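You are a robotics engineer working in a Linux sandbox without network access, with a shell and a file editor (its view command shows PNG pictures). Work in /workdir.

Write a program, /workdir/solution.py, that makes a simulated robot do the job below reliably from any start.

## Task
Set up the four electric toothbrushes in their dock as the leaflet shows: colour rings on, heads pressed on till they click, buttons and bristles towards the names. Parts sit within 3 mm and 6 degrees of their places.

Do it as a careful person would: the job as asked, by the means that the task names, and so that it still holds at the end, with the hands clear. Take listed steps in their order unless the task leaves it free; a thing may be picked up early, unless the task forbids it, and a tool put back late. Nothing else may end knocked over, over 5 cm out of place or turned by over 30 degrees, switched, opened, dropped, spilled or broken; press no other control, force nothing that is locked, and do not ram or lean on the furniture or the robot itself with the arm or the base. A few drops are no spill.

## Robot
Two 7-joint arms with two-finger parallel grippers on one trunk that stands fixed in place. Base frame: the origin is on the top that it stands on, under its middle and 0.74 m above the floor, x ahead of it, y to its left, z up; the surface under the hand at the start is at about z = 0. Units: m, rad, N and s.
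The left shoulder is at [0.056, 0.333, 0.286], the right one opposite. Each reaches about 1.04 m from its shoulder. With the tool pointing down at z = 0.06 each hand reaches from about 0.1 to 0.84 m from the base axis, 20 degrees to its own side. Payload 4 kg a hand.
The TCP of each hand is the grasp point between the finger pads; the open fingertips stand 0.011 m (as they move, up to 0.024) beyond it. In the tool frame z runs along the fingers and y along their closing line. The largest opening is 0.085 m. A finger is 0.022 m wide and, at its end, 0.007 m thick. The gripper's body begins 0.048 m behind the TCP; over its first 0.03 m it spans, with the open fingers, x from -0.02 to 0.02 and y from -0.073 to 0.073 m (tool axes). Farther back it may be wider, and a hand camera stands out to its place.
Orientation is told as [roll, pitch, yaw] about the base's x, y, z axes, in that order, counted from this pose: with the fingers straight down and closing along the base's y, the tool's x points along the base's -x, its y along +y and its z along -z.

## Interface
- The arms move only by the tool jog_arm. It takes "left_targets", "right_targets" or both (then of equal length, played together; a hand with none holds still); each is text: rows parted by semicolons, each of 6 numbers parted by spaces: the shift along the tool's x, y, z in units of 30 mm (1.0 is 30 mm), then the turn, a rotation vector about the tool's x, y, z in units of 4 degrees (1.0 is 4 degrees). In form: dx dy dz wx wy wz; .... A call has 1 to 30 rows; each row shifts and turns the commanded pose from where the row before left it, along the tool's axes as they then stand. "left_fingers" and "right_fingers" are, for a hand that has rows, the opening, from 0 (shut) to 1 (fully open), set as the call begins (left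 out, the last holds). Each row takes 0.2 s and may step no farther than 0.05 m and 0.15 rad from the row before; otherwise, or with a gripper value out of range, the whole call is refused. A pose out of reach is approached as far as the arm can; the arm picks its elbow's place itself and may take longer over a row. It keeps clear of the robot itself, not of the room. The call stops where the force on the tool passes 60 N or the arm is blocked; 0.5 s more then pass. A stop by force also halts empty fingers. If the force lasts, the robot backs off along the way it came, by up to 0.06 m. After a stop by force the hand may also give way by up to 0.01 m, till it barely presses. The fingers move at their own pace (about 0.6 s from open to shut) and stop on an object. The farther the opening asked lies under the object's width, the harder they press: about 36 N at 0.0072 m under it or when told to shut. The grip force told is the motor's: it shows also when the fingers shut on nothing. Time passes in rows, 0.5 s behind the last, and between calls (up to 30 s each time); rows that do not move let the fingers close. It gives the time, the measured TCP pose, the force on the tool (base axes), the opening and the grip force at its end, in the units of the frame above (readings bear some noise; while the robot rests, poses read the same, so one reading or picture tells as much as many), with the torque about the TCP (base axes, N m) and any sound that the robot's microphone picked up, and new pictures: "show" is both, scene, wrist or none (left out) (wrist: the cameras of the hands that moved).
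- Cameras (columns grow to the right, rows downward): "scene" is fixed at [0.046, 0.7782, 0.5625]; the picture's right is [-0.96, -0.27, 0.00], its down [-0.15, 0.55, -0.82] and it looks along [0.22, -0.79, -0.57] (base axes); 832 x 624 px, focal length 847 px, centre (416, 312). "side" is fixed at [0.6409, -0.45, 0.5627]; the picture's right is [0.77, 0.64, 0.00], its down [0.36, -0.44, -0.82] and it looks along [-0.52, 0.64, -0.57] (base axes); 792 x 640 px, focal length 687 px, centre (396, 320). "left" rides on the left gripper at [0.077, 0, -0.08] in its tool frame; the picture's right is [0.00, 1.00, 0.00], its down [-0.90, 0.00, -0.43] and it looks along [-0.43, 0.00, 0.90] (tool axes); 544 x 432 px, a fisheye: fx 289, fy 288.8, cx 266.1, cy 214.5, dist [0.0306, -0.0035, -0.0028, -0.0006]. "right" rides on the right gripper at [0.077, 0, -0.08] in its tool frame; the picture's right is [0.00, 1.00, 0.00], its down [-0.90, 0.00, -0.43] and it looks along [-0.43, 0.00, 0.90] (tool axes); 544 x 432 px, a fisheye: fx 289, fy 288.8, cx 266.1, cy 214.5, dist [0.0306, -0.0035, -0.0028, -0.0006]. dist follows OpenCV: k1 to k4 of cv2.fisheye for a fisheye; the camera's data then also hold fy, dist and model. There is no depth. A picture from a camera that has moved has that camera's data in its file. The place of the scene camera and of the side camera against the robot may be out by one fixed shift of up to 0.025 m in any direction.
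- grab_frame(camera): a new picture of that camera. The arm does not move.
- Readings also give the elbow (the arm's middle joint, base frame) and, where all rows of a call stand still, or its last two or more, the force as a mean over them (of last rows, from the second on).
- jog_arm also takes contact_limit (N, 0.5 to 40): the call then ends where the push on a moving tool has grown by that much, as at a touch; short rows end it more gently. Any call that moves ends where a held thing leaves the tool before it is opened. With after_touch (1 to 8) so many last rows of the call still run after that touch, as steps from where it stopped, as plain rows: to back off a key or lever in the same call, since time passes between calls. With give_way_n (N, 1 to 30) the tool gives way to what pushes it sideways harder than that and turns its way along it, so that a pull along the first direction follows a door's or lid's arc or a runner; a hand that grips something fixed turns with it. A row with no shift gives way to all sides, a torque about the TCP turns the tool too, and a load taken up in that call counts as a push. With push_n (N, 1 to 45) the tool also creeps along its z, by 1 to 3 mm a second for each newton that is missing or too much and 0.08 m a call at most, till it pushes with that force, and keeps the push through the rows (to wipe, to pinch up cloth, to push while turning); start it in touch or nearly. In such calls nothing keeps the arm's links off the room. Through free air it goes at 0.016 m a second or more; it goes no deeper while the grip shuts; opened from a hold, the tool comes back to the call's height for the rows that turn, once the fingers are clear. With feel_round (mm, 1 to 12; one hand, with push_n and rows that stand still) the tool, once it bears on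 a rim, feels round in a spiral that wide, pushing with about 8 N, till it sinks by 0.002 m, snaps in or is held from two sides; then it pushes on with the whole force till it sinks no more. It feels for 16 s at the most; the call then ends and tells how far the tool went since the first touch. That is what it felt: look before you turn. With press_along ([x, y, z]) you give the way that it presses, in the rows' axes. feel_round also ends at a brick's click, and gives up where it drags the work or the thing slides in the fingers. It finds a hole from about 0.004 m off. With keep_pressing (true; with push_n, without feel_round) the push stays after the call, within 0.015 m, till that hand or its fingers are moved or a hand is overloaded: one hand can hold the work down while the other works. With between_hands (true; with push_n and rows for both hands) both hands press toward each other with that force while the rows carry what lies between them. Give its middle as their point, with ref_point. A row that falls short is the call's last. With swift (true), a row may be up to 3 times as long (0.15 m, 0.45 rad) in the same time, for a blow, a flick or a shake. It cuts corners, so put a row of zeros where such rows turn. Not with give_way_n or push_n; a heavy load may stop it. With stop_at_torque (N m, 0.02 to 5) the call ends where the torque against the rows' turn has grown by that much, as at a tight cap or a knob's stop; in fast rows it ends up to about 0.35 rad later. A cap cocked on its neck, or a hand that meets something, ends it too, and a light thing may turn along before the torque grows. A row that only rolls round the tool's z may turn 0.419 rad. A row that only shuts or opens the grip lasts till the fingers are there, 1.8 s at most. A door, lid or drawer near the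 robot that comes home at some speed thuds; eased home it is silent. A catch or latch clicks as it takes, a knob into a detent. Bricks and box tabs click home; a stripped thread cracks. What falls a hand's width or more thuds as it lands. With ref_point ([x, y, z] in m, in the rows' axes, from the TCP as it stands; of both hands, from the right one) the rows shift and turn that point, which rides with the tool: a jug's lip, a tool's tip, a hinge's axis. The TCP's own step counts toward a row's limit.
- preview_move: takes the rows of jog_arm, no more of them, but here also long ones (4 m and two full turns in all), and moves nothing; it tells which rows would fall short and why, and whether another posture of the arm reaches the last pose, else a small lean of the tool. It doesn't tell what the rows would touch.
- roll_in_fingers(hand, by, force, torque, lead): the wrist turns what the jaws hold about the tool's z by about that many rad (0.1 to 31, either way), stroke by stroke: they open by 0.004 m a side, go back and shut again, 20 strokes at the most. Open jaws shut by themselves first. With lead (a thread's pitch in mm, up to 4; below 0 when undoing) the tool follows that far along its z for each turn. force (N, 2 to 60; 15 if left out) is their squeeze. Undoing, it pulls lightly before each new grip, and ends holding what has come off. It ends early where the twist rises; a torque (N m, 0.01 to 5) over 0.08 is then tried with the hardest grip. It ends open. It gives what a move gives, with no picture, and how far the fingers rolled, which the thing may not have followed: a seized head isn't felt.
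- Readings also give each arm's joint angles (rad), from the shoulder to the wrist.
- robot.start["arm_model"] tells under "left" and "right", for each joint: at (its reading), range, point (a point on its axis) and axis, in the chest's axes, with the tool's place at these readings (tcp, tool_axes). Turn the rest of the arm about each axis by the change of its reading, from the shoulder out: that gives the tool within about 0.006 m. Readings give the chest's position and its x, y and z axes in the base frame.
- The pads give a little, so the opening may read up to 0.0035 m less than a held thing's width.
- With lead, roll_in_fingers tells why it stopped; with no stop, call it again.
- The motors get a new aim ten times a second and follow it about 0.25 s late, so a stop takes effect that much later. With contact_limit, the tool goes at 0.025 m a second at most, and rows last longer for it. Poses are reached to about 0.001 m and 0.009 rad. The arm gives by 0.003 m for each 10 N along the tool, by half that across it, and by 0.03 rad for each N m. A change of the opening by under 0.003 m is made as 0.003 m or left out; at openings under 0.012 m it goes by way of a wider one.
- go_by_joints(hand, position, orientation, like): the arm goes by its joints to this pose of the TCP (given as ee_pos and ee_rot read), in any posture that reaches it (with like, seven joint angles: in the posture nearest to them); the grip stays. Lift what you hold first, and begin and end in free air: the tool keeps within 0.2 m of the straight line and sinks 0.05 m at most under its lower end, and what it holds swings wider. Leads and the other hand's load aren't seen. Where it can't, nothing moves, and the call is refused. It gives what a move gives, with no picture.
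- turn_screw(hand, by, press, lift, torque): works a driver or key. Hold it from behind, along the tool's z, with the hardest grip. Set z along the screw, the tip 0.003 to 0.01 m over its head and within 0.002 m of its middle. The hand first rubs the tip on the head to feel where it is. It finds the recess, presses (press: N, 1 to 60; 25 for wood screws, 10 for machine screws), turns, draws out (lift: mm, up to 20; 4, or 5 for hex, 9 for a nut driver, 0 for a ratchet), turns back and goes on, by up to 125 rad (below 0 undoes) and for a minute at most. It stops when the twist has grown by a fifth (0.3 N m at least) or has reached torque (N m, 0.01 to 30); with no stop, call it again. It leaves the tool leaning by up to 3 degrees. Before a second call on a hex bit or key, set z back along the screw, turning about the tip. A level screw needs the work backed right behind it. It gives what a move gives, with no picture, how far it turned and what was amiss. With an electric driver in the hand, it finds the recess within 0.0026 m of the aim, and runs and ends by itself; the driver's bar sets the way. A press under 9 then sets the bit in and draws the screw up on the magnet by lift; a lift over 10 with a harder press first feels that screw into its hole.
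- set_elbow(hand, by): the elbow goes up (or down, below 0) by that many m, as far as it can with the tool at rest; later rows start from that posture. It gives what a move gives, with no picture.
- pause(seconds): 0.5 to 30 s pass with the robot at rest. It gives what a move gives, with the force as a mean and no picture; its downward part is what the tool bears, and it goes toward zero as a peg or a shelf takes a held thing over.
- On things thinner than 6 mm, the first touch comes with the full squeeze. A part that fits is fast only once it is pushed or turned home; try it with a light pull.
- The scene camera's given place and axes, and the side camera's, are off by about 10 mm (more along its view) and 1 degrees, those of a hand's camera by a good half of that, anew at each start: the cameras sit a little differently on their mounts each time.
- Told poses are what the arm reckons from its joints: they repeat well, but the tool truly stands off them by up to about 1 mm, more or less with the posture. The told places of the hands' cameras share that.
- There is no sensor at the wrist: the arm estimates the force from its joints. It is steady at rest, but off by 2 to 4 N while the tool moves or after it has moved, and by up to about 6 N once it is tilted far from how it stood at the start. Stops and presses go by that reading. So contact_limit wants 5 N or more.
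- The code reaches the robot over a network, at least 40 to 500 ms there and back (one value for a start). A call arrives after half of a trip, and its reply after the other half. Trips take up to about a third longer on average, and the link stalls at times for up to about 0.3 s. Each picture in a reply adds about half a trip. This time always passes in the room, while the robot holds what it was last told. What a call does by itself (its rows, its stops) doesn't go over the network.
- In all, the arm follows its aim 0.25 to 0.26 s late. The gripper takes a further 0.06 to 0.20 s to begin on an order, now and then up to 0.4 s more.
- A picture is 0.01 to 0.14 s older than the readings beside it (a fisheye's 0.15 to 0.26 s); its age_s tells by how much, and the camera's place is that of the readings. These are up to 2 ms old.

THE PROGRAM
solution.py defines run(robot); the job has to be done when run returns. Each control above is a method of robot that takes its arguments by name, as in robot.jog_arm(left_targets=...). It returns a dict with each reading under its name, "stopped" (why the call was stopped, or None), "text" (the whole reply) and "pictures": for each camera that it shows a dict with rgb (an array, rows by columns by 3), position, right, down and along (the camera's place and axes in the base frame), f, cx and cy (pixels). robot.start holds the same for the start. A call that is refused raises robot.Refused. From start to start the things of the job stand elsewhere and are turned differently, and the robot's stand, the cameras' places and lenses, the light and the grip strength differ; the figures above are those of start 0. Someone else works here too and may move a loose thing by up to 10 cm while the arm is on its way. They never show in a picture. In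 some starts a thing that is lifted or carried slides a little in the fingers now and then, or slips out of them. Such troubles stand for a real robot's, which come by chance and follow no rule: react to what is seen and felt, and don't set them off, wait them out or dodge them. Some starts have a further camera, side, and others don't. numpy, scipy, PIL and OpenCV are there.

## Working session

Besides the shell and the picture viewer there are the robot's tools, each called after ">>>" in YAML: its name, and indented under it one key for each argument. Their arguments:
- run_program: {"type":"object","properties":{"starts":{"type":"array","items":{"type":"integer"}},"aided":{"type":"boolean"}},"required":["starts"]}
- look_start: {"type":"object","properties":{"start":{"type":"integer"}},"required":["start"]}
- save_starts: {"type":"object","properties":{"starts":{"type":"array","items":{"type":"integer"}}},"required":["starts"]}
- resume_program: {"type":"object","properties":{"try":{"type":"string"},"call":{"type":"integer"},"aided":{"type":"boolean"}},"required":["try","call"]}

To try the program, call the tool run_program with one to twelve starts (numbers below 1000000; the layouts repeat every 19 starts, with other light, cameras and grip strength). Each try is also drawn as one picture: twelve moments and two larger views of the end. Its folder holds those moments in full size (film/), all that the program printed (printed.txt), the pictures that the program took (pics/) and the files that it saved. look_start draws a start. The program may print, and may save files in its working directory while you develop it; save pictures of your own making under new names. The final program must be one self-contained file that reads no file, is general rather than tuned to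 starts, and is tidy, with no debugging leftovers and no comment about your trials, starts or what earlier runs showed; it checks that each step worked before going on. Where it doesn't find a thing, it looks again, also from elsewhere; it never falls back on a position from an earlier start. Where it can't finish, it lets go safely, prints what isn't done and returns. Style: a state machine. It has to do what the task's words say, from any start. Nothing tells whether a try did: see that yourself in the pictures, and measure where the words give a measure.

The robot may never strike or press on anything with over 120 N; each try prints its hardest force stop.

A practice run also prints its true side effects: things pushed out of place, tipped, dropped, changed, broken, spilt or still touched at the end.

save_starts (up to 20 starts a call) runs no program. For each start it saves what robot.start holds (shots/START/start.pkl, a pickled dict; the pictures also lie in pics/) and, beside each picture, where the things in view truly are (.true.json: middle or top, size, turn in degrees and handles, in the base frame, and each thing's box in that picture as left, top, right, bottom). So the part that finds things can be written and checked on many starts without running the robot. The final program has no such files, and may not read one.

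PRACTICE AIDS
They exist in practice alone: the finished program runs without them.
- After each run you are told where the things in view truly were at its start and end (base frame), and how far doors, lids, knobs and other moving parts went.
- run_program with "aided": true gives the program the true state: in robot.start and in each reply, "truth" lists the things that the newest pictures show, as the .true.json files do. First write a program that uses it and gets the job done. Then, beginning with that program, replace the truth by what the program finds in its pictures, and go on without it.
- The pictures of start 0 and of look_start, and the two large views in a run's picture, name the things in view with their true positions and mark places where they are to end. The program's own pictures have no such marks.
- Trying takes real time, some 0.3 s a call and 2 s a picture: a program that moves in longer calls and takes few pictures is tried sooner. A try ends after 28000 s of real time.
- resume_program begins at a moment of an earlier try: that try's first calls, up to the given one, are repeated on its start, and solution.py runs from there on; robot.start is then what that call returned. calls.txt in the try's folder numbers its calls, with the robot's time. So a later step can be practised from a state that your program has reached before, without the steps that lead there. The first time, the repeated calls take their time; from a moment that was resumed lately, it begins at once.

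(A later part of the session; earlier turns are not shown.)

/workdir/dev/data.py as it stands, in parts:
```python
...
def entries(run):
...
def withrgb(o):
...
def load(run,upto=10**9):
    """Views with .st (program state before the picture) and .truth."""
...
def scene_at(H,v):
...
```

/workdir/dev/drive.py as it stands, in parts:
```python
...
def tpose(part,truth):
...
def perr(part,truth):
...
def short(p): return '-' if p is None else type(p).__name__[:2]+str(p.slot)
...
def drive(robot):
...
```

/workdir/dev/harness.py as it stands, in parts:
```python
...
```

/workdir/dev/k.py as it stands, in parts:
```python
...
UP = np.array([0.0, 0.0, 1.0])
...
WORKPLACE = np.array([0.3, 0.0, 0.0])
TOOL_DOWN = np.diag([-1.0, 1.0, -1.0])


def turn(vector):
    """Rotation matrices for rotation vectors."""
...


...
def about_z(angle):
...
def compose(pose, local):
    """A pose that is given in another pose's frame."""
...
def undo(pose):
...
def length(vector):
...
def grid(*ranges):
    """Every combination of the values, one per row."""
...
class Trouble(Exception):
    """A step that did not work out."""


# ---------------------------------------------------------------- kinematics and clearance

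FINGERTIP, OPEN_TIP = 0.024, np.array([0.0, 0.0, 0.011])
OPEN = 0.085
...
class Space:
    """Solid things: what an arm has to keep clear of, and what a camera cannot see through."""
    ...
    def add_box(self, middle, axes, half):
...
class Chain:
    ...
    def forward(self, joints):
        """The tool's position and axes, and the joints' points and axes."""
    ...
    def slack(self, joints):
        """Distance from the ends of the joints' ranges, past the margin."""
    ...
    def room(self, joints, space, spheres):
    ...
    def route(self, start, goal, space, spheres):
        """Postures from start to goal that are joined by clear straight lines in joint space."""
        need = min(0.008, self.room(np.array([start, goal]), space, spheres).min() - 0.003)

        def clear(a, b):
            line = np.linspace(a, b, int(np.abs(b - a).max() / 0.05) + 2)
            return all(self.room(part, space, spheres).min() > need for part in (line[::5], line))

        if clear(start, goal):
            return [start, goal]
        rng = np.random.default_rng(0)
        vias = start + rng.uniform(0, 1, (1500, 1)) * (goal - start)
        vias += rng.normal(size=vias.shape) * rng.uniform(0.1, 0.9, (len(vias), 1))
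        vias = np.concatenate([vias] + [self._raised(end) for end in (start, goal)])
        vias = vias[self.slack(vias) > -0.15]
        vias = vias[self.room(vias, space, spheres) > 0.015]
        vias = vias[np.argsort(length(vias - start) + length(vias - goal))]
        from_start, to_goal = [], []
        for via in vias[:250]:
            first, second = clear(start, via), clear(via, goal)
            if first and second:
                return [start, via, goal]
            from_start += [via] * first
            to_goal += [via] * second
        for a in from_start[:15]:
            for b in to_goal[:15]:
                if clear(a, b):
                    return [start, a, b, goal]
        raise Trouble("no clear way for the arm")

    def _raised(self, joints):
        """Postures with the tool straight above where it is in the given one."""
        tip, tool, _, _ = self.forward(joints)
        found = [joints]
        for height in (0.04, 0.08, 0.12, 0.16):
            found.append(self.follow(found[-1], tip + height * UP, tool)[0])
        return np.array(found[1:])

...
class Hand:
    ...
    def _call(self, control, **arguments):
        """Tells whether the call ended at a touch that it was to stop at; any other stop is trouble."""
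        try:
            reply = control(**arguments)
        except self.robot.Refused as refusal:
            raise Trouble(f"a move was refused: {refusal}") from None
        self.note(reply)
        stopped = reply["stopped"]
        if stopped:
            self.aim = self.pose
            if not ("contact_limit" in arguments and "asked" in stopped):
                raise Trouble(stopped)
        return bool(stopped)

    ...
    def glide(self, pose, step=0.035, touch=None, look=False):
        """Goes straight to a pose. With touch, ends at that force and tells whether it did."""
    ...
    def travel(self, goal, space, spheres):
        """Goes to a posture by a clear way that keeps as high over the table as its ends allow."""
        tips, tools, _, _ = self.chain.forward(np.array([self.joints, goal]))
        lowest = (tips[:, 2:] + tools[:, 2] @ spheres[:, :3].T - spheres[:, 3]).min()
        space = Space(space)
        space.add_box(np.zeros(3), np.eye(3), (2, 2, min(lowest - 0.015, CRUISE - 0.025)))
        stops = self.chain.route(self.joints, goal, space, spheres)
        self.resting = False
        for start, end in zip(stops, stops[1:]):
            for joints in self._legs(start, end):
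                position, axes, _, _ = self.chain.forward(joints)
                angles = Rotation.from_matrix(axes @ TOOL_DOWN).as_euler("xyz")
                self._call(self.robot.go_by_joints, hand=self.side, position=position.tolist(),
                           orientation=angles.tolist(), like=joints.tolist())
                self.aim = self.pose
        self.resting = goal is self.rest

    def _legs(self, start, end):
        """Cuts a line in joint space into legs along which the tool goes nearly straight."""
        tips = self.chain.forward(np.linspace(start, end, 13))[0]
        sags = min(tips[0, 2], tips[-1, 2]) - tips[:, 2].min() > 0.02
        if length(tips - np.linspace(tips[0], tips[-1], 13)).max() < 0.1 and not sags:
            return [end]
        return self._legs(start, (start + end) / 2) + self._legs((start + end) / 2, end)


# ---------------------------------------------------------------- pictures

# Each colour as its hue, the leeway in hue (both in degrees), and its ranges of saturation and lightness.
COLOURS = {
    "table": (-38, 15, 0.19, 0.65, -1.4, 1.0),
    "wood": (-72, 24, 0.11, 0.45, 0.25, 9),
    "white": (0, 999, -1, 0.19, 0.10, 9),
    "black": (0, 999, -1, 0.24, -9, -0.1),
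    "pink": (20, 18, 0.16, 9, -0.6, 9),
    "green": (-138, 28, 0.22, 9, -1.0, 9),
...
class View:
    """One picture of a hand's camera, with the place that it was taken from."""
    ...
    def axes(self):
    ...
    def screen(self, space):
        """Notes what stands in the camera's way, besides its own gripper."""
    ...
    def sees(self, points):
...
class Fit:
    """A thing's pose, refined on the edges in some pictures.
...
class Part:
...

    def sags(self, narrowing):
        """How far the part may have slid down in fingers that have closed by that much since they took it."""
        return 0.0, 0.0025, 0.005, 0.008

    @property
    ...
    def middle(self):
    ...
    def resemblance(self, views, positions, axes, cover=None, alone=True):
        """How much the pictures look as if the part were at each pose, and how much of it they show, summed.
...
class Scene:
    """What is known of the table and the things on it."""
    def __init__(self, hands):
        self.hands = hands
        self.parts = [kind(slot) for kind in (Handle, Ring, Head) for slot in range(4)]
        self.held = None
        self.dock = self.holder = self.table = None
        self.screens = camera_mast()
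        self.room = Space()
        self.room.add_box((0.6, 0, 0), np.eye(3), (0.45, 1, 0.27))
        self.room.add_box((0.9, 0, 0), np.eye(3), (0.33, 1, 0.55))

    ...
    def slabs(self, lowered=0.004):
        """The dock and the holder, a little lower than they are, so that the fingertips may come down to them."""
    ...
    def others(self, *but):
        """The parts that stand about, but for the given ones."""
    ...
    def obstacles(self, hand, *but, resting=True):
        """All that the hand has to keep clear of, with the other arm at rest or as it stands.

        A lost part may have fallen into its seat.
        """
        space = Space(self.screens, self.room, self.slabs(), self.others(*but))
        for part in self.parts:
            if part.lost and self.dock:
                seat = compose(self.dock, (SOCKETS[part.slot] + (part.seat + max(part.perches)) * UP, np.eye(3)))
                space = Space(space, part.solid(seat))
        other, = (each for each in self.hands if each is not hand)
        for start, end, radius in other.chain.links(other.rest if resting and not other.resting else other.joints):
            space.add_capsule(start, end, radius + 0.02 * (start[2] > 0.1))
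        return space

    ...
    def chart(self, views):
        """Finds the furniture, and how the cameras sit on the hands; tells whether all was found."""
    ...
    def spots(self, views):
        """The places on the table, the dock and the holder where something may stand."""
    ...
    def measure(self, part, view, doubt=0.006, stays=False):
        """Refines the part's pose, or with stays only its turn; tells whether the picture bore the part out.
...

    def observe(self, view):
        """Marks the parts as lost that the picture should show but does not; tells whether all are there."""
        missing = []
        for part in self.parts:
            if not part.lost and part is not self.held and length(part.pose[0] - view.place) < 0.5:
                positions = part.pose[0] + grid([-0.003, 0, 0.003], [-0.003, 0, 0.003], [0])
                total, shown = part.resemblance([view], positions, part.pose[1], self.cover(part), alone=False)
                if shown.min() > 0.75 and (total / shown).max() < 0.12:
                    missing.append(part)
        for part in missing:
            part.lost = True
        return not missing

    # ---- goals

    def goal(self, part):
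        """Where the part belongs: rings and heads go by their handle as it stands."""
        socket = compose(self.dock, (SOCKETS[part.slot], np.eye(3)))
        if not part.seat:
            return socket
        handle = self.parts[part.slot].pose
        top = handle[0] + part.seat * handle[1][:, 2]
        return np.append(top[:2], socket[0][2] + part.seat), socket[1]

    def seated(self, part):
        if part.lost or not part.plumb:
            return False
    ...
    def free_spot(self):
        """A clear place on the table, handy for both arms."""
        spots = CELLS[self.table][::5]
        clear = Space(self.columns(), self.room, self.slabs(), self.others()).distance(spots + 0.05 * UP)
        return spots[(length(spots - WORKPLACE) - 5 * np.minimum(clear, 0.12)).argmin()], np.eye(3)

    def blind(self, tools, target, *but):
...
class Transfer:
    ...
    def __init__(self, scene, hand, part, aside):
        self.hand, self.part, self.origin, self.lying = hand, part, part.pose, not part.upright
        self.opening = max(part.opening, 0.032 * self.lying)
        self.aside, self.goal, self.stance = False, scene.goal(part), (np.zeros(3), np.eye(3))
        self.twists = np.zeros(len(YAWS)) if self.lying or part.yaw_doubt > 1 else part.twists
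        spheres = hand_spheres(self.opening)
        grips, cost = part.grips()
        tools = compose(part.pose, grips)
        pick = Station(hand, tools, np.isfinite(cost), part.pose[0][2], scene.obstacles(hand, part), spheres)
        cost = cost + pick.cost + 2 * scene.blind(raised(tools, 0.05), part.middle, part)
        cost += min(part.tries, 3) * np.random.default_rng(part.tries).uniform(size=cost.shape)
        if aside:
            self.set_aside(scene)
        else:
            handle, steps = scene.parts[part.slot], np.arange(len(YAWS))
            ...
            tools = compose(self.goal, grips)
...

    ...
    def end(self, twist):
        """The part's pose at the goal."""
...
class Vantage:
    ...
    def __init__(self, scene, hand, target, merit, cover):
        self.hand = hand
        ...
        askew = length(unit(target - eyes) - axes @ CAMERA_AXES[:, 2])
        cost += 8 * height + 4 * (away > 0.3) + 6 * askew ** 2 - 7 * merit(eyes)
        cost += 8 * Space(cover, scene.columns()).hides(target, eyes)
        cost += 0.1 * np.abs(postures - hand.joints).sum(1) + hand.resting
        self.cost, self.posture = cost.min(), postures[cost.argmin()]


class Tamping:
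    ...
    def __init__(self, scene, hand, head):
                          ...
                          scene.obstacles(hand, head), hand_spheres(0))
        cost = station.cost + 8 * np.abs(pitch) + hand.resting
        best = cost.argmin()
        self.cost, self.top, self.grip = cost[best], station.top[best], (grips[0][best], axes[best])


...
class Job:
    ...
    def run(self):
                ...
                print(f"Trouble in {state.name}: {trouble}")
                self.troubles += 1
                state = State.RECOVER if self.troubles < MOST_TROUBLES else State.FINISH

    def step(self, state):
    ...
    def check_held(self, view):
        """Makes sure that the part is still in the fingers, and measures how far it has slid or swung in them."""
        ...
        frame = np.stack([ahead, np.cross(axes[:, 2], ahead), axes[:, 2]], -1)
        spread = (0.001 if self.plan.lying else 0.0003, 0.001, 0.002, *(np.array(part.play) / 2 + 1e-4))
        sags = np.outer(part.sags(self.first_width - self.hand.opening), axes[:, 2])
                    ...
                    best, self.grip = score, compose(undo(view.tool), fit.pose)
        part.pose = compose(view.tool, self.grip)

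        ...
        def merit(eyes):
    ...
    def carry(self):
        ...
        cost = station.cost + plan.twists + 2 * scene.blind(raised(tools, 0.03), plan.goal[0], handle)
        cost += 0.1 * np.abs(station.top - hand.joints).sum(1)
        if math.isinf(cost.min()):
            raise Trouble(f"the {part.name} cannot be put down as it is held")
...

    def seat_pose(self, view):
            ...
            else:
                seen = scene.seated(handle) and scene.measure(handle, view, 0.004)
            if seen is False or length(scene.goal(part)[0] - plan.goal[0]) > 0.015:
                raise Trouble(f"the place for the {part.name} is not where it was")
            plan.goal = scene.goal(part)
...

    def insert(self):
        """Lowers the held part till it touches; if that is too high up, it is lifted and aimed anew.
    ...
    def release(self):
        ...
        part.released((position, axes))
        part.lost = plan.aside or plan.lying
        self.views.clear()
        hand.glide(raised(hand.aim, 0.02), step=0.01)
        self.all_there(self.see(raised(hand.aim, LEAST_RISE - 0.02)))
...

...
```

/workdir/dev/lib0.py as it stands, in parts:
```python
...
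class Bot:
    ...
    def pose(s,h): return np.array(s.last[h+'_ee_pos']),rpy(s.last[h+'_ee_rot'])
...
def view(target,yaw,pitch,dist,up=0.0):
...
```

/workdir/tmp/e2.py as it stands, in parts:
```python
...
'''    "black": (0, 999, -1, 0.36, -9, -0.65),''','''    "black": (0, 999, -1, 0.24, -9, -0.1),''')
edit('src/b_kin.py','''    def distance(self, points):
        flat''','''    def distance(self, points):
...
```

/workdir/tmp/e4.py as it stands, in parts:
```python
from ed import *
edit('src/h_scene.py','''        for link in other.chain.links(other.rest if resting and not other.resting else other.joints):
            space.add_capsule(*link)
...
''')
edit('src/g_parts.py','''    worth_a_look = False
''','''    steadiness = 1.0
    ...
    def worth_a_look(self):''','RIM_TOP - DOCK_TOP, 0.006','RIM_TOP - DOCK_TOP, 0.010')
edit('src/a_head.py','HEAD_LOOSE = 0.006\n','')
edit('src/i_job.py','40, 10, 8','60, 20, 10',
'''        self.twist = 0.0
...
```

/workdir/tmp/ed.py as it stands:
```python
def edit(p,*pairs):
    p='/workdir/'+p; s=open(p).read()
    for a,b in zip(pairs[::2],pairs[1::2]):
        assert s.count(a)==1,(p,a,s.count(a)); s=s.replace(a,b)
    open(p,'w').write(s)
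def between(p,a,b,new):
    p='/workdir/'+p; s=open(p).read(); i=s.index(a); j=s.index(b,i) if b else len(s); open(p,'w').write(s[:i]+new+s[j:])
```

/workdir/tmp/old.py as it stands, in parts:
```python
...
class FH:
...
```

```bash
cd /workdir/tmp; export OPENBLAS_NUM_THREADS=1; cat > w7.py <<'EOF'
"""collect all held views into a pickle for the in-hand benchmark"""
from old import *
import drive,pickle,glob
for run in sys.argv[1:]:
    H,V=load(run); E={e[0]:e for e in entries(run)}; out=[]; last=None
    base=Scene(list(H.values()))
    for h in H.values(): h.mount=np.zeros(3),np.eye(3)
    base.chart(V[:12]) if run[-2:] in('44','45') else [setattr(h,'mount',V[-1].st['mount'][s]) for s,h in H.items()]
    for v in V:
        i=v.st['held']
        if i is None: last=None; continue
        sc=scene_at(H,v); p=sc.parts[i]
        if last!=i:
            s=v.hand.side; n=v.n
            while E[n][2].get(s+'_fingers')!=0: n-=1
            w0=E[n][3][s+'_width']; lying=abs(v.st['parts'][i]['pose'][1][2,2])<0.9; origin=v.st['parts'][i]['pose']
        last=i; p.pose=compose(v.tool,v.st['first_grip']); t=drive.tpose(p,v.truth)
        if t is None: continue
        out.append(dict(run=run[2:3]+'_'+run[-2:],n=v.n,i=i,w0=w0,w=v.opening,first=v.st['first_grip'],lying=lying,origin=origin,truth=v.truth,mount=v.hand.mount,side=v.hand.side,pic=withrgb(v.reply)['pictures'][v.hand.side]))
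    pickle.dump(out,open(f'held_{run}.pkl','wb'))
EOF
for r in 014_start40 014_start41 014_start42 014_start47 015_start44 015_start45 015_start46 015_start48 015_start49 015_start50 015_start51 015_start52; do python w7.py $r; done; cat > w8.py <<'EOF'
"""in-hand benchmark"""
from old import *
import drive,pickle,glob,time
np.set_printoptions(precision=1,suppress=True,linewidth=200)
class J(Job):
    def __init__(s): pass
    def holding(s): return True
R={}; t0=time.time()
for f in sorted(glob.glob('held_*.pkl')):
    for d in pickle.load(open(f,'rb')):
        if d['i']//4 not in eval(sys.argv[1]) or d['w']<0.004: continue
        h=FH(d['side']); h.opening=d['w']; h.mount=d['mount']; v=View(d['pic'],h); j=J(); j.hand=h; j.part=p=(Handle,Ring,Head)[d['i']//4](d['i']%4)
        j.grip=j.first_grip=d['first']; j.first_width=d['w0']; j.plan=type('P',(),dict(lying=d['lying'],origin=d['origin']))
        p.pose=compose(v.tool,j.grip); e0=drive.perr(p,d['truth']); t,mid=drive.tpose(p,d['truth']); d0=mid-t['centre']
        j.check_held(v); t,mid=drive.tpose(p,d['truth']); d1=mid-t['centre']; tl=abs(t['tilt']-np.degrees(math.acos(min(1,p.pose[1][2,2]))))
        R.setdefault(d['i']//4,[]).append([length(d1[:2])*1e3,abs(d1[2])*1e3,tl])
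        if abs(d0[2])>0.003 or abs(d1[2])>0.003 or tl>2.5 or d['w0']-d['w']>0.0007: print(d['run'],d['n'],drive.short(p),f"nar{(d['w0']-d['w'])*1e3:.1f}",e0,'->',drive.perr(p,d['truth']))
for k_,r in R.items(): print(k_,len(r),np.percentile(r,[50,90,100],axis=0).T.ravel())
print(time.time()-t0)
EOF
python w8.py 0,1,2
```

```text
4_40 112 Ha2 nar0.0 (-2,-1,-0,0°,tilt6/1) -> (-1,-3,1,0°,tilt6/3)
4_40 116 Ha2 nar0.0 (-2,-1,-1,-0°,tilt9/4) -> (-3,-2,-1,-0°,tilt9/3)
4_40 120 Ha2 nar0.0 (-2,-1,-0,0°,tilt2/5) -> (-2,-2,-1,0°,tilt2/7)
4_40 127 Ha2 nar0.0 (1,-2,0,1°,tilt8/2) -> (1,-2,0,1°,tilt8/2)
4_40 137 Ha2 nar0.0 (2,-2,-0,1°,tilt8/2) -> (2,-2,-0,1°,tilt8/2)
4_40 141 Ha2 nar0.0 (2,-2,0,1°,tilt8/2) -> (2,-2,0,1°,tilt8/2)
4_40 145 Ha2 nar0.0 (2,-2,0,1°,tilt8/2) -> (3,-1,0,1°,tilt8/1)
4_40 247 Ri1 nar0.0 (-1,-1,-0) -> (-1,-1,1)
4_40 249 Ri1 nar0.0 (-2,-1,-0,tilt4/4) -> (-1,-1,1,tilt4/0)
4_40 251 Ri1 nar0.0 (-1,-1,-1,tilt4/4) -> (-1,-1,1,tilt4/0)
4_40 271 Ri2 nar0.0 (-1,-2,0) -> (-0,-2,-1)
4_41 105 Ha1 nar3.2 (-3,-1,26,-7°,tilt2/0) -> (-3,-6,-0,-7°,tilt2/5)
4_42 164 Ri0 nar0.0 (-2,-1,-0) -> (-3,-1,-4)
4_42 187 Ri0 nar0.0 (-0,2,-0,tilt180/0) -> (-0,2,-0,tilt180/0)
4_42 189 Ri0 nar0.0 (-1,2,0,tilt180/0) -> (-1,2,1,tilt180/1)
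4_42 191 Ri0 nar0.0 (-1,2,0,tilt179/1) -> (-1,2,0,tilt179/1)
4_42 405 He3 nar0.0 (-1,0,0,-1°) -> (-2,-0,-4,-0°)
4_42 442 He0 nar0.0 (-4,-5,-7,10°,tilt3/0) -> (-4,-5,-8,11°,tilt3/1)
4_42 444 He0 nar0.0 (-7,-1,-7,10°,tilt4/1) -> (-7,-1,-8,14°,tilt4/0)
4_42 446 He0 nar0.0 (-7,-0,-8,11°,tilt4/1) -> (-7,-1,-9,15°,tilt4/0)
4_47 298 Ri1 nar0.0 (-0,-0,-0,tilt180/0) -> (-0,-1,0,tilt180/1)
4_47 300 Ri1 nar0.0 (-0,0,-0,tilt179/1) -> (-0,-0,0,tilt179/1)
4_47 302 Ri1 nar0.0 (-0,0,1,tilt177/3) -> (-0,0,1,tilt177/0)
4_47 342 Ri2 nar0.0 (-1,0,-0,tilt180/0) -> (-0,-0,-0,tilt180/0)
4_47 344 Ri2 nar0.0 (0,-0,-0,tilt180/0) -> (0,-1,-0,tilt180/0)
4_47 346 Ri2 nar0.0 (-0,-1,-0,tilt180/0) -> (-0,-1,-1,tilt180/0)
4_47 367 Ri3 nar0.0 (0,-1,2,tilt3/1) -> (0,0,1,tilt3/0)
5_44 235 Ha3 nar3.5 (-2,6,21,-4°,tilt4/0) -> (-2,6,21,-4°,tilt4/0)
5_44 237 Ha3 nar3.5 (-4,4,21,-4°,tilt4/0) -> (-4,5,13,-4°,tilt4/1)
5_44 239 Ha3 nar3.5 (-3,5,21,-4°,tilt3/1) -> (-4,6,3,-4°,tilt3/1)
5_44 243 Ha3 nar3.5 (-3,5,21,-4°,tilt3/3) -> (-5,8,7,-4°,tilt3/3)
5_44 247 Ha3 nar3.5 (-4,6,20,-4°,tilt6/6) -> (-1,4,-3,-4°,tilt6/8)
5_44 251 Ha3 nar3.5 (-3,4,21,-4°,tilt4/2) -> (-3,5,11,-4°,tilt4/3)
5_44 255 Ha3 nar3.5 (-3,5,21,-5°,tilt2/1) -> (-3,6,3,-5°,tilt2/1)
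5_44 259 Ha3 nar3.5 (-3,4,21,-4°,tilt2/2) -> (-5,7,3,-4°,tilt2/3)
5_44 263 Ha3 nar3.5 (-4,6,20,-5°,tilt4/5) -> (-2,4,8,-5°,tilt4/8)
5_44 267 Ha3 nar3.5 (-1,3,21,-4°,tilt5/2) -> (-2,4,3,-4°,tilt5/3)
5_44 274 Ha3 nar3.5 (-3,3,21,-4°,tilt2/1) -> (-2,3,6,-4°,tilt2/1)
5_44 276 Ha3 nar3.5 (-3,3,21,-5°,tilt3/0) -> (-3,3,8,-5°,tilt3/0)
5_44 350 Ri0 nar1.1 (4,1,2) -> (3,2,0)
5_44 462 He0 nar0.0 (-1,-2,0,-1°) -> (1,-0,-4,0°)
5_44 554 He3 nar0.0 (-0,-2,-0,0°) -> (0,-0,-4,2°)
5_46 187 Ri2 nar0.0 (2,-1,0) -> (2,-1,-1)
5_46 189 Ri2 nar0.0 (1,-1,0,tilt4/4) -> (1,-0,-1,tilt4/1)
5_46 319 He3 nar0.0 (0,-1,1,2°) -> (-0,-1,-4,3°)
5_49 145 Ri0 nar0.0 (-0,-0,-1) -> (-0,-1,-2)
5_49 185 Ri2 nar0.0 (-2,2,-1) -> (-1,2,-10)
5_49 187 Ri2 nar0.0 (2,2,-1) -> (1,1,-3)
5_49 189 Ri2 nar0.0 (2,2,-1,tilt7/7) -> (1,1,-4,tilt7/2)
5_49 310 He2 nar0.0 (1,-0,0,-1°) -> (-0,0,-5,0°)
5_50 42 Ha0 nar0.9 (-1,1,-0,7°) -> (-1,1,-6,7°)
5_50 44 Ha0 nar0.9 (-1,0,0,6°) -> (-1,0,-4,6°)
5_50 86 Ha2 nar3.8 (1,0,26,-5°) -> (0,0,1,-5°)
5_50 225 Ri2 nar0.0 (0,0,0) -> (0,1,0)
5_50 253 Ri3 nar0.0 (1,-1,-0) -> (1,-1,-1)
5_50 349 He2 nar0.0 (0,-1,-0,1°) -> (-1,-1,-6,-2°)
5_51 68 Ha1 nar3.3 (0,-2,27,4°) -> (1,-1,-0,4°)
5_51 70 Ha1 nar3.6 (1,2,26,4°) -> (1,1,-1,4°)
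5_51 72 Ha1 nar3.6 (2,2,27,4°) -> (1,2,-0,4°)
5_52 276 Ri3 nar0.0 (-0,2,-1) -> (-0,1,-1)
0 203 [ 1.5  3.6  9.7  0.5  1.9 21.2  0.6  1.5  7.4]
1 111 [  1.2   2.3   3.8   0.5   1.2   9.8   0.7   5.3 179.9]
2 100 [1.  2.2 6.8 0.7 2.8 9.  0.5 1.6 3.8]
56.58641052246094
```

```bash
cd /workdir; export OPENBLAS_NUM_THREADS=1; python - <<'EOF'
import sys; sys.path.insert(0,'tmp')
from ed import *
edit('src/g_parts.py','''    def sags(self, narrowing):
        """How far the part may have slid down in fingers that have closed by that much since they took it."""
        return 0.0, 0.0025, 0.005, 0.008
''','''    def looseness(self, narrowing):
        """How far the part may have slid down (the likeliest first) and how far it may have swung about each axis,
        in fingers that have closed by that much since they took it."""
        return (0.0, 0.0025, 0.005, 0.008), self.play
''','''    def sags(self, narrowing):
        return np.arange(0.006, 0.045, 0.003) if narrowing > 0.0007 else [0.0]
''','''    def looseness(self, narrowing):
        """The fingers close further as the handle's taper slides down between them."""
        if narrowing < 0.0015:
            return (0.0,), self.play
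        return 0.025 + 0.003 * np.array([0, -1, 1, -2, 2, -3, 3, 4]), (0.04, 0.04, 0)
''')
between('src/i_job.py','''        spread = (0.001 if self.plan.lying''','''        part.pose = compose(view.tool, self.grip)''','''        sags, play = part.looseness(self.first_width - self.hand.opening)
        spread = (0.001 if self.plan.lying else 0.0003, 0.001, 0.002, *(np.array(play) / 2 + 1e-4))
        sags = np.outer(sags, axes[:, 2])
        if self.plan.lying:
            sags = np.vstack([sags, 0.004 * axes @ self.plan.origin[1][2]])
        swings = [times * angle * axis for angle, axis in zip(play[:2], frame.T) if angle > 0.02
                  for times in (1, -1, 2, -2)]
        best = 0
        for sag in sags:
            for swing in [0 * UP] + swings:
                pose = pads + turn(swing) @ (position - sag - pads), turn(swing) @ axes
                fit = Fit(part.outline, pose, [view], spread, 3, None, frame, pads)
                score = fit.strength * (fit.support > 0.3) / (1 + 20 * length(sag - sags[0]) + 2 * length(swing))
                if score > best:
                    best, self.grip = score, compose(undo(view.tool), fit.pose)
''')
EOF
cat src/*.py > dev/k.py; cd tmp; python w8.py 0,
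```

```text
4_40 112 Ha2 nar0.0 (-2,-1,-0,0°,tilt6/1) -> (-1,-3,1,0°,tilt6/3)
4_40 116 Ha2 nar0.0 (-2,-1,-1,-0°,tilt9/4) -> (-3,-2,-1,-0°,tilt9/3)
4_40 120 Ha2 nar0.0 (-2,-1,-0,0°,tilt2/5) -> (-2,-2,-1,0°,tilt2/7)
4_40 127 Ha2 nar0.0 (1,-2,0,1°,tilt8/2) -> (1,-2,0,1°,tilt8/2)
4_40 137 Ha2 nar0.0 (2,-2,-0,1°,tilt8/2) -> (2,-2,-0,1°,tilt8/2)
4_40 141 Ha2 nar0.0 (2,-2,0,1°,tilt8/2) -> (2,-2,0,1°,tilt8/2)
4_40 145 Ha2 nar0.0 (2,-2,0,1°,tilt8/2) -> (3,-1,0,1°,tilt8/1)
4_41 105 Ha1 nar3.2 (-3,-1,26,-7°,tilt2/0) -> (-1,-2,1,-7°,tilt2/2)
5_44 235 Ha3 nar3.5 (-2,6,21,-4°,tilt4/0) -> (-0,5,-3,-4°,tilt4/3)
5_44 237 Ha3 nar3.5 (-4,4,21,-4°,tilt4/0) -> (-2,4,-4,-4°,tilt4/4)
5_44 239 Ha3 nar3.5 (-3,5,21,-4°,tilt3/1) -> (-1,4,-15,-4°,tilt3/3)
5_44 243 Ha3 nar3.5 (-3,5,21,-4°,tilt3/3) -> (-1,4,-2,-4°,tilt3/5)
5_44 247 Ha3 nar3.5 (-4,6,20,-4°,tilt6/6) -> (-1,4,-2,-4°,tilt6/8)
5_44 251 Ha3 nar3.5 (-3,4,21,-4°,tilt4/2) -> (-3,5,-14,-5°,tilt4/2)
5_44 255 Ha3 nar3.5 (-3,5,21,-5°,tilt2/1) -> (-2,4,-2,-5°,tilt2/2)
5_44 259 Ha3 nar3.5 (-3,4,21,-4°,tilt2/2) -> (-2,4,-1,-4°,tilt2/3)
5_44 263 Ha3 nar3.5 (-4,6,20,-5°,tilt4/5) -> (-3,5,3,-4°,tilt4/5)
5_44 267 Ha3 nar3.5 (-1,3,21,-4°,tilt5/2) -> (-1,4,-8,-4°,tilt5/2)
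5_44 274 Ha3 nar3.5 (-3,3,21,-4°,tilt2/1) -> (-2,3,-3,-4°,tilt2/2)
5_44 276 Ha3 nar3.5 (-3,3,21,-5°,tilt3/0) -> (-2,2,-10,-5°,tilt3/2)
5_50 42 Ha0 nar0.9 (-1,1,-0,7°) -> (-1,1,-1,7°)
5_50 44 Ha0 nar0.9 (-1,0,0,6°) -> (-1,0,0,6°)
5_50 86 Ha2 nar3.8 (1,0,26,-5°) -> (0,0,1,-5°)
5_51 68 Ha1 nar3.3 (0,-2,27,4°) -> (1,-1,-0,4°)
5_51 70 Ha1 nar3.6 (1,2,26,4°) -> (1,2,-1,4°)
5_51 72 Ha1 nar3.6 (2,2,27,4°) -> (1,2,-0,4°)
0 203 [ 1.5  3.4  5.7  0.5  1.7 14.5  0.6  1.4  7.4]
16.818584442138672
```

```bash
cd /workdir; export OPENBLAS_NUM_THREADS=1; python - <<'EOF'
import sys; sys.path.insert(0,'tmp')
from ed import *
edit('src/g_parts.py','0.003 * np.array([0, -1, 1, -2, 2, -3, 3, 4])','0.003 * np.array([0, -1, 1, -2, 2])')
edit('src/a_head.py','''    """A step that did not work out."""
''','''    """A step that did not work out."""


class Refusal(Trouble):
    """A move that the robot would not make."""
''')
edit('src/c_hand.py','raise Trouble(f"a move was refused: {refusal}") from None','raise Refusal(f"a move was refused: {refusal}") from None')
between('src/c_hand.py','''        for start, end in zip(stops, stops[1:]):''',None,'''        for start, end in zip(stops, stops[1:]):
            self._swing(start, end)
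        if length(self.pose[0] - tips[1]) > 0.02:
            raise Trouble("the arm did not get where it was sent")
        self.resting = goal is self.rest

    def _swing(self, start, end):
        """Goes along a line in joint space, in legs along which the tool goes nearly straight.

        A long leg that the robot refuses is halved; a short one is done as a glide.
        """
        tips, tools, _, _ = self.chain.forward(np.linspace(start, end, 13))
        sags = min(tips[0, 2], tips[-1, 2]) - tips[:, 2].min() > 0.02
        if length(tips - np.linspace(tips[0], tips[-1], 13)).max() < 0.1 and not sags:
            angles = Rotation.from_matrix(tools[-1] @ TOOL_DOWN).as_euler("xyz")
            try:
                self._call(self.robot.go_by_joints, hand=self.side, position=tips[-1].tolist(),
                           orientation=angles.tolist(), like=end.tolist())
                self.aim = self.pose
                return
            except Refusal:
                if np.abs(end - start).max() < 0.7:
                    self.glide((tips[-1], tools[-1]))
                    return
        self._swing(start, (start + end) / 2)
        self._swing((start + end) / 2, end)
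''')
between('src/b_kin.py','''        rng = np.random.default_rng(0)
        vias = start''','''    def _raised''','''        vias = start + RANDOM.uniform(-0.2, 1.2, (3000, 1)).clip(0, 1) * (goal - start)
        vias += RANDOM.normal(size=vias.shape) * RANDOM.uniform(0.05, 0.8, (len(vias), 1))
        vias = np.concatenate([vias] + [self._raised(end) for end in (start, goal)])
        vias = vias[self.slack(vias) > -0.15]
        vias = vias[self.room(vias, space, spheres) > 0.015]
        trees = [[start]], [[goal]]
        for via in vias[np.argsort(length(vias - start) + length(vias - goal))][:900]:
            ways = []
            for tree in trees:
                stems = tree[:1] + sorted(tree[1:], key=lambda stem: length(stem[-1] - via))[:2]
                ways.append(next((stem + [via] for stem in stems if clear(stem[-1], via)), None))
                tree += ways[-1:] * bool(ways[-1])
            if all(ways):
                return ways[0] + ways[1][-2::-1]
        raise Trouble("no clear way for the arm")

''')
edit('src/a_head.py','''TOOL_DOWN = np.diag([-1.0, 1.0, -1.0])
''','''TOOL_DOWN = np.diag([-1.0, 1.0, -1.0])
RANDOM = np.random.default_rng(0)
''')
edit('src/h_scene.py','''        self.held = None
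        self.dock''','''        self.held = None
        self.setbacks = 0
        self.dock''','''        A lost part may have fallen into its seat.
        """
        space = Space(self.screens, self.room, self.slabs(), self.others(*but))
''','''        A lost part may have fallen into its seat. The hands do not go round behind the mast.
        """
        space = Space(self.screens, self.room, self.slabs(), self.others(*but))
        space.add_box((-0.6, 0, 0), np.eye(3), (0.45, 0.15, 1.5))
''','''    # ---- goals
''','''    # ---- goals

    def whim(self, shape):
        """Random costs that grow with the setbacks since the last progress, so that no failed plan is kept to."""
        return min(self.setbacks, 3) * RANDOM.uniform(size=shape)
''','''        return spots[(length(spots - WORKPLACE) - 5 * np.minimum(clear, 0.12)).argmin()], np.eye(3)
''','''        cost = length(spots - WORKPLACE) - 5 * np.minimum(clear, 0.12) + 0.03 * self.whim(len(spots))
        return spots[cost.argmin()], np.eye(3)
''','''        cost += min(part.tries, 3) * np.random.default_rng(part.tries).uniform(size=cost.shape)
''','''        cost += scene.whim(cost.shape)
''','''        cost += 8 * height + 4 * (away > 0.3) + 6 * askew ** 2 - 7 * merit(eyes)
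''','''        cost += 8 * height + 4 * (away > 0.3) + 2 * (eyes[:, 0] < 0.05) + 6 * askew ** 2 - 7 * merit(eyes)
''','''        cost += 0.1 * np.abs(postures - hand.joints).sum(1) + hand.resting
''','''        cost += 0.1 * np.abs(postures - hand.joints).sum(1) + hand.resting + 0.5 * scene.whim(cost.shape)
''','''station.cost + 8 * np.abs(pitch) + hand.resting
''','''station.cost + 8 * np.abs(pitch) + hand.resting + scene.whim(pitch.shape)
''')
between('src/h_scene.py','''    def observe(self, view):''','''    # ---- goals''','''    def observe(self, view):
        """Marks the parts as lost that the picture should show but does not; tells whether all are there."""
        missing = [part for part in self.parts if not part.lost and part is not self.held and self._absent(part, view)]
        for part in missing:
            part.lost = True
        return not missing

    def _absent(self, part, view):
        """Whether the part's place is in plain view, with neither its colours nor its edges there."""
        if length(part.pose[0] - view.place) > 0.45:
            return False
        cover = self.cover(part, self.parts[part.slot]) if self.seated(part) else self.cover(part)
        positions = part.pose[0] + grid([-0.003, 0, 0.003], [-0.003, 0, 0.003], [0])
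        total, shown = part.resemblance([view], positions, part.pose[1], cover, alone=False)
        return shown.min() > 0.7 and (total / shown).max() < 0.12 and self.fit(part, [view], 0.006).support < 0.5

''')
edit('src/i_job.py','''                self.troubles += 1
''','''                self.troubles += 1
                self.scene.setbacks += 1
''','''        cost += 0.1 * np.abs(station.top - hand.joints).sum(1)
''','''        cost += 0.1 * np.abs(station.top - hand.joints).sum(1) + scene.whim(cost.shape)
''','''        part.lost = plan.aside or plan.lying
''','''        part.lost = plan.aside or plan.lying
        scene.setbacks *= plan.aside
''','''                seen = scene.seated(handle) and scene.measure(handle, view, 0.004)
''','''                seen = scene.seated(handle) and scene.measure(handle, view, 0.004)
                handle.lost |= seen is False
''')
EOF
cat src/*.py > dev/k.py; cd tmp; python w3.py 294; for r in 44 45 46 48 49 50 51 52; do python w1.py 3 015_start$r; done
```

```text
294 left [ 0.316 -0.4   -0.012  0.398  0.023  1.602 -0.002] [0.198 0.286 0.979] elbow [-0.094  0.386  0.673] slack 0.08309 arm 0.1525703896678965 hand 0.18474795421530332 rest room 0.14995826675911986
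2
294 right [ 2.436  0.326 -0.052  1.611  0.255  1.401  0.848] [-0.188 -0.044  0.277] elbow [-0.039 -0.239  0.685] slack 0.33833000000000024 arm -0.16370713428091838 hand -0.1422585214533947 rest room 0.14988117362978365
3
015_start44 0
0 173
45 174 He2 (3,-4,0,-15°) (-71,0.02,0.8) (-44,0.09,0.6) (-69,0.20,0.6)
015_start45 1
1 154
015_start46 0
0 91
015_start48 0
0 90
49 199 Ri3 (3,90,-0) (-40,0.37,-0.2) (-40,0.35,0.0) (-36,0.34,-0.0)
015_start49 1
1 90
015_start50 0
0 107
015_start51 0
0 98
015_start52 0
0 110
```

```bash
cd /workdir/tmp; export OPENBLAS_NUM_THREADS=1; cat > w9.py <<'EOF'
"""_absent on negatives"""
from old import *
import drive,pickle
rng=np.random.default_rng(0); R={}
for run in sys.argv[1:]:
    H,V=load(run); base=Scene(list(H.values()))
    for h in H.values(): h.mount=np.zeros(3),np.eye(3)
    base.chart(V[:12])
    for i,v in enumerate(V[12:]):
        if v.st['state']=='SURVEY': continue
        v.screen(Space(v.arms,base.screens)); sc=scene_at(H,v); sc.screens=base.screens
        for p in sc.parts:
            if p.lost or p is sc.held: continue
            real=p.pose; cases=[('real' +('S' if sc.seated(p) else ''),real)]
            if real[0][2]<0.015: cases.append(('moved',(real[0]+about_z(rng.uniform(0,7))[:,0]*rng.uniform(.04,.1),real[1])))
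            if not sc.seated(p) and (not p.seat or sc.seated(sc.parts[p.slot])) and not (sc.held and sc.held.slot==p.slot): cases.append(('seat',sc.goal(p)))
            for tag,pose in cases:
                p.pose=pose
                if length(pose[0]-v.place)<0.45 and v.sees(p.middle[None])[0]:
                    cover = sc.cover(p, sc.parts[p.slot]) if sc.seated(p) else sc.cover(p)
                    total, shown = p.resemblance([v], p.pose[0] + grid([-0.003, 0, 0.003], [-0.003, 0, 0.003], [0]), p.pose[1], cover, alone=False)
                    R.setdefault((tag,type(p).__name__),[]).append([shown.min()>0.7,shown.min()>0.7 and (total/shown).max()<0.12,sc._absent(p,v)])
            p.pose=real
    del V,H
for k_,r in sorted(R.items()): print(k_,len(r),np.sum(r,0))
EOF
python w9.py 015_start46 015_start48 015_start52
```

```text
('moved', 'Handle') 130 [107  90  88]
('moved', 'Head') 196 [158 157 153]
('moved', 'Ring') 160 [131 131 128]
('real', 'Handle') 143 [127   0   0]
('real', 'Head') 216 [177   0   0]
('real', 'Ring') 173 [158   0   0]
('realS', 'Handle') 450 [312   0   0]
('realS', 'Head') 77 [72  0  0]
('realS', 'Ring') 286 [189   0   0]
('seat', 'Handle') 90 [65 38 35]
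('seat', 'Head') 249 [201 200 195]
('seat', 'Ring') 116 [101 100  81]
```

```bash
cd /workdir; export OPENBLAS_NUM_THREADS=1; python - <<'EOF'
import sys; sys.path.insert(0,'tmp')
from ed import *
edit('src/h_scene.py','''        return shown.min() > 0.7 and (total / shown).max() < 0.12 and self.fit(part, [view], 0.006).support < 0.5
''','''        if shown.min() < 0.7 or (total / shown).max() > 0.12:
            return False
        return isinstance(part, Ring) or self.fit(part, [view], 0.006).support < 0.5
''','''"""Whether the part's place is in plain view, with neither its colours nor its edges there."""''','''"""Whether the part's place is in plain view without its colours; glare may bleach those, so edges count too."""''')
EOF
cat src/*.py > dev/k.py; cat > dev/cfg.py <<'EOF'
import os
SEED=0
def drops(rng):
    return sabotage(rng) if rng.uniform()<0.5 else []
def sabotage(rng):
    return [(int(4*k+rng.integers(4)),str(rng.choice(['CARRY','CARRY','INSERT']))) for k in range(3)]
EOF
cat solution.py
```

```text
import sys
sys.path.insert(0,'/workdir/dev')
from drive import drive
def run(robot): drive(robot)
```

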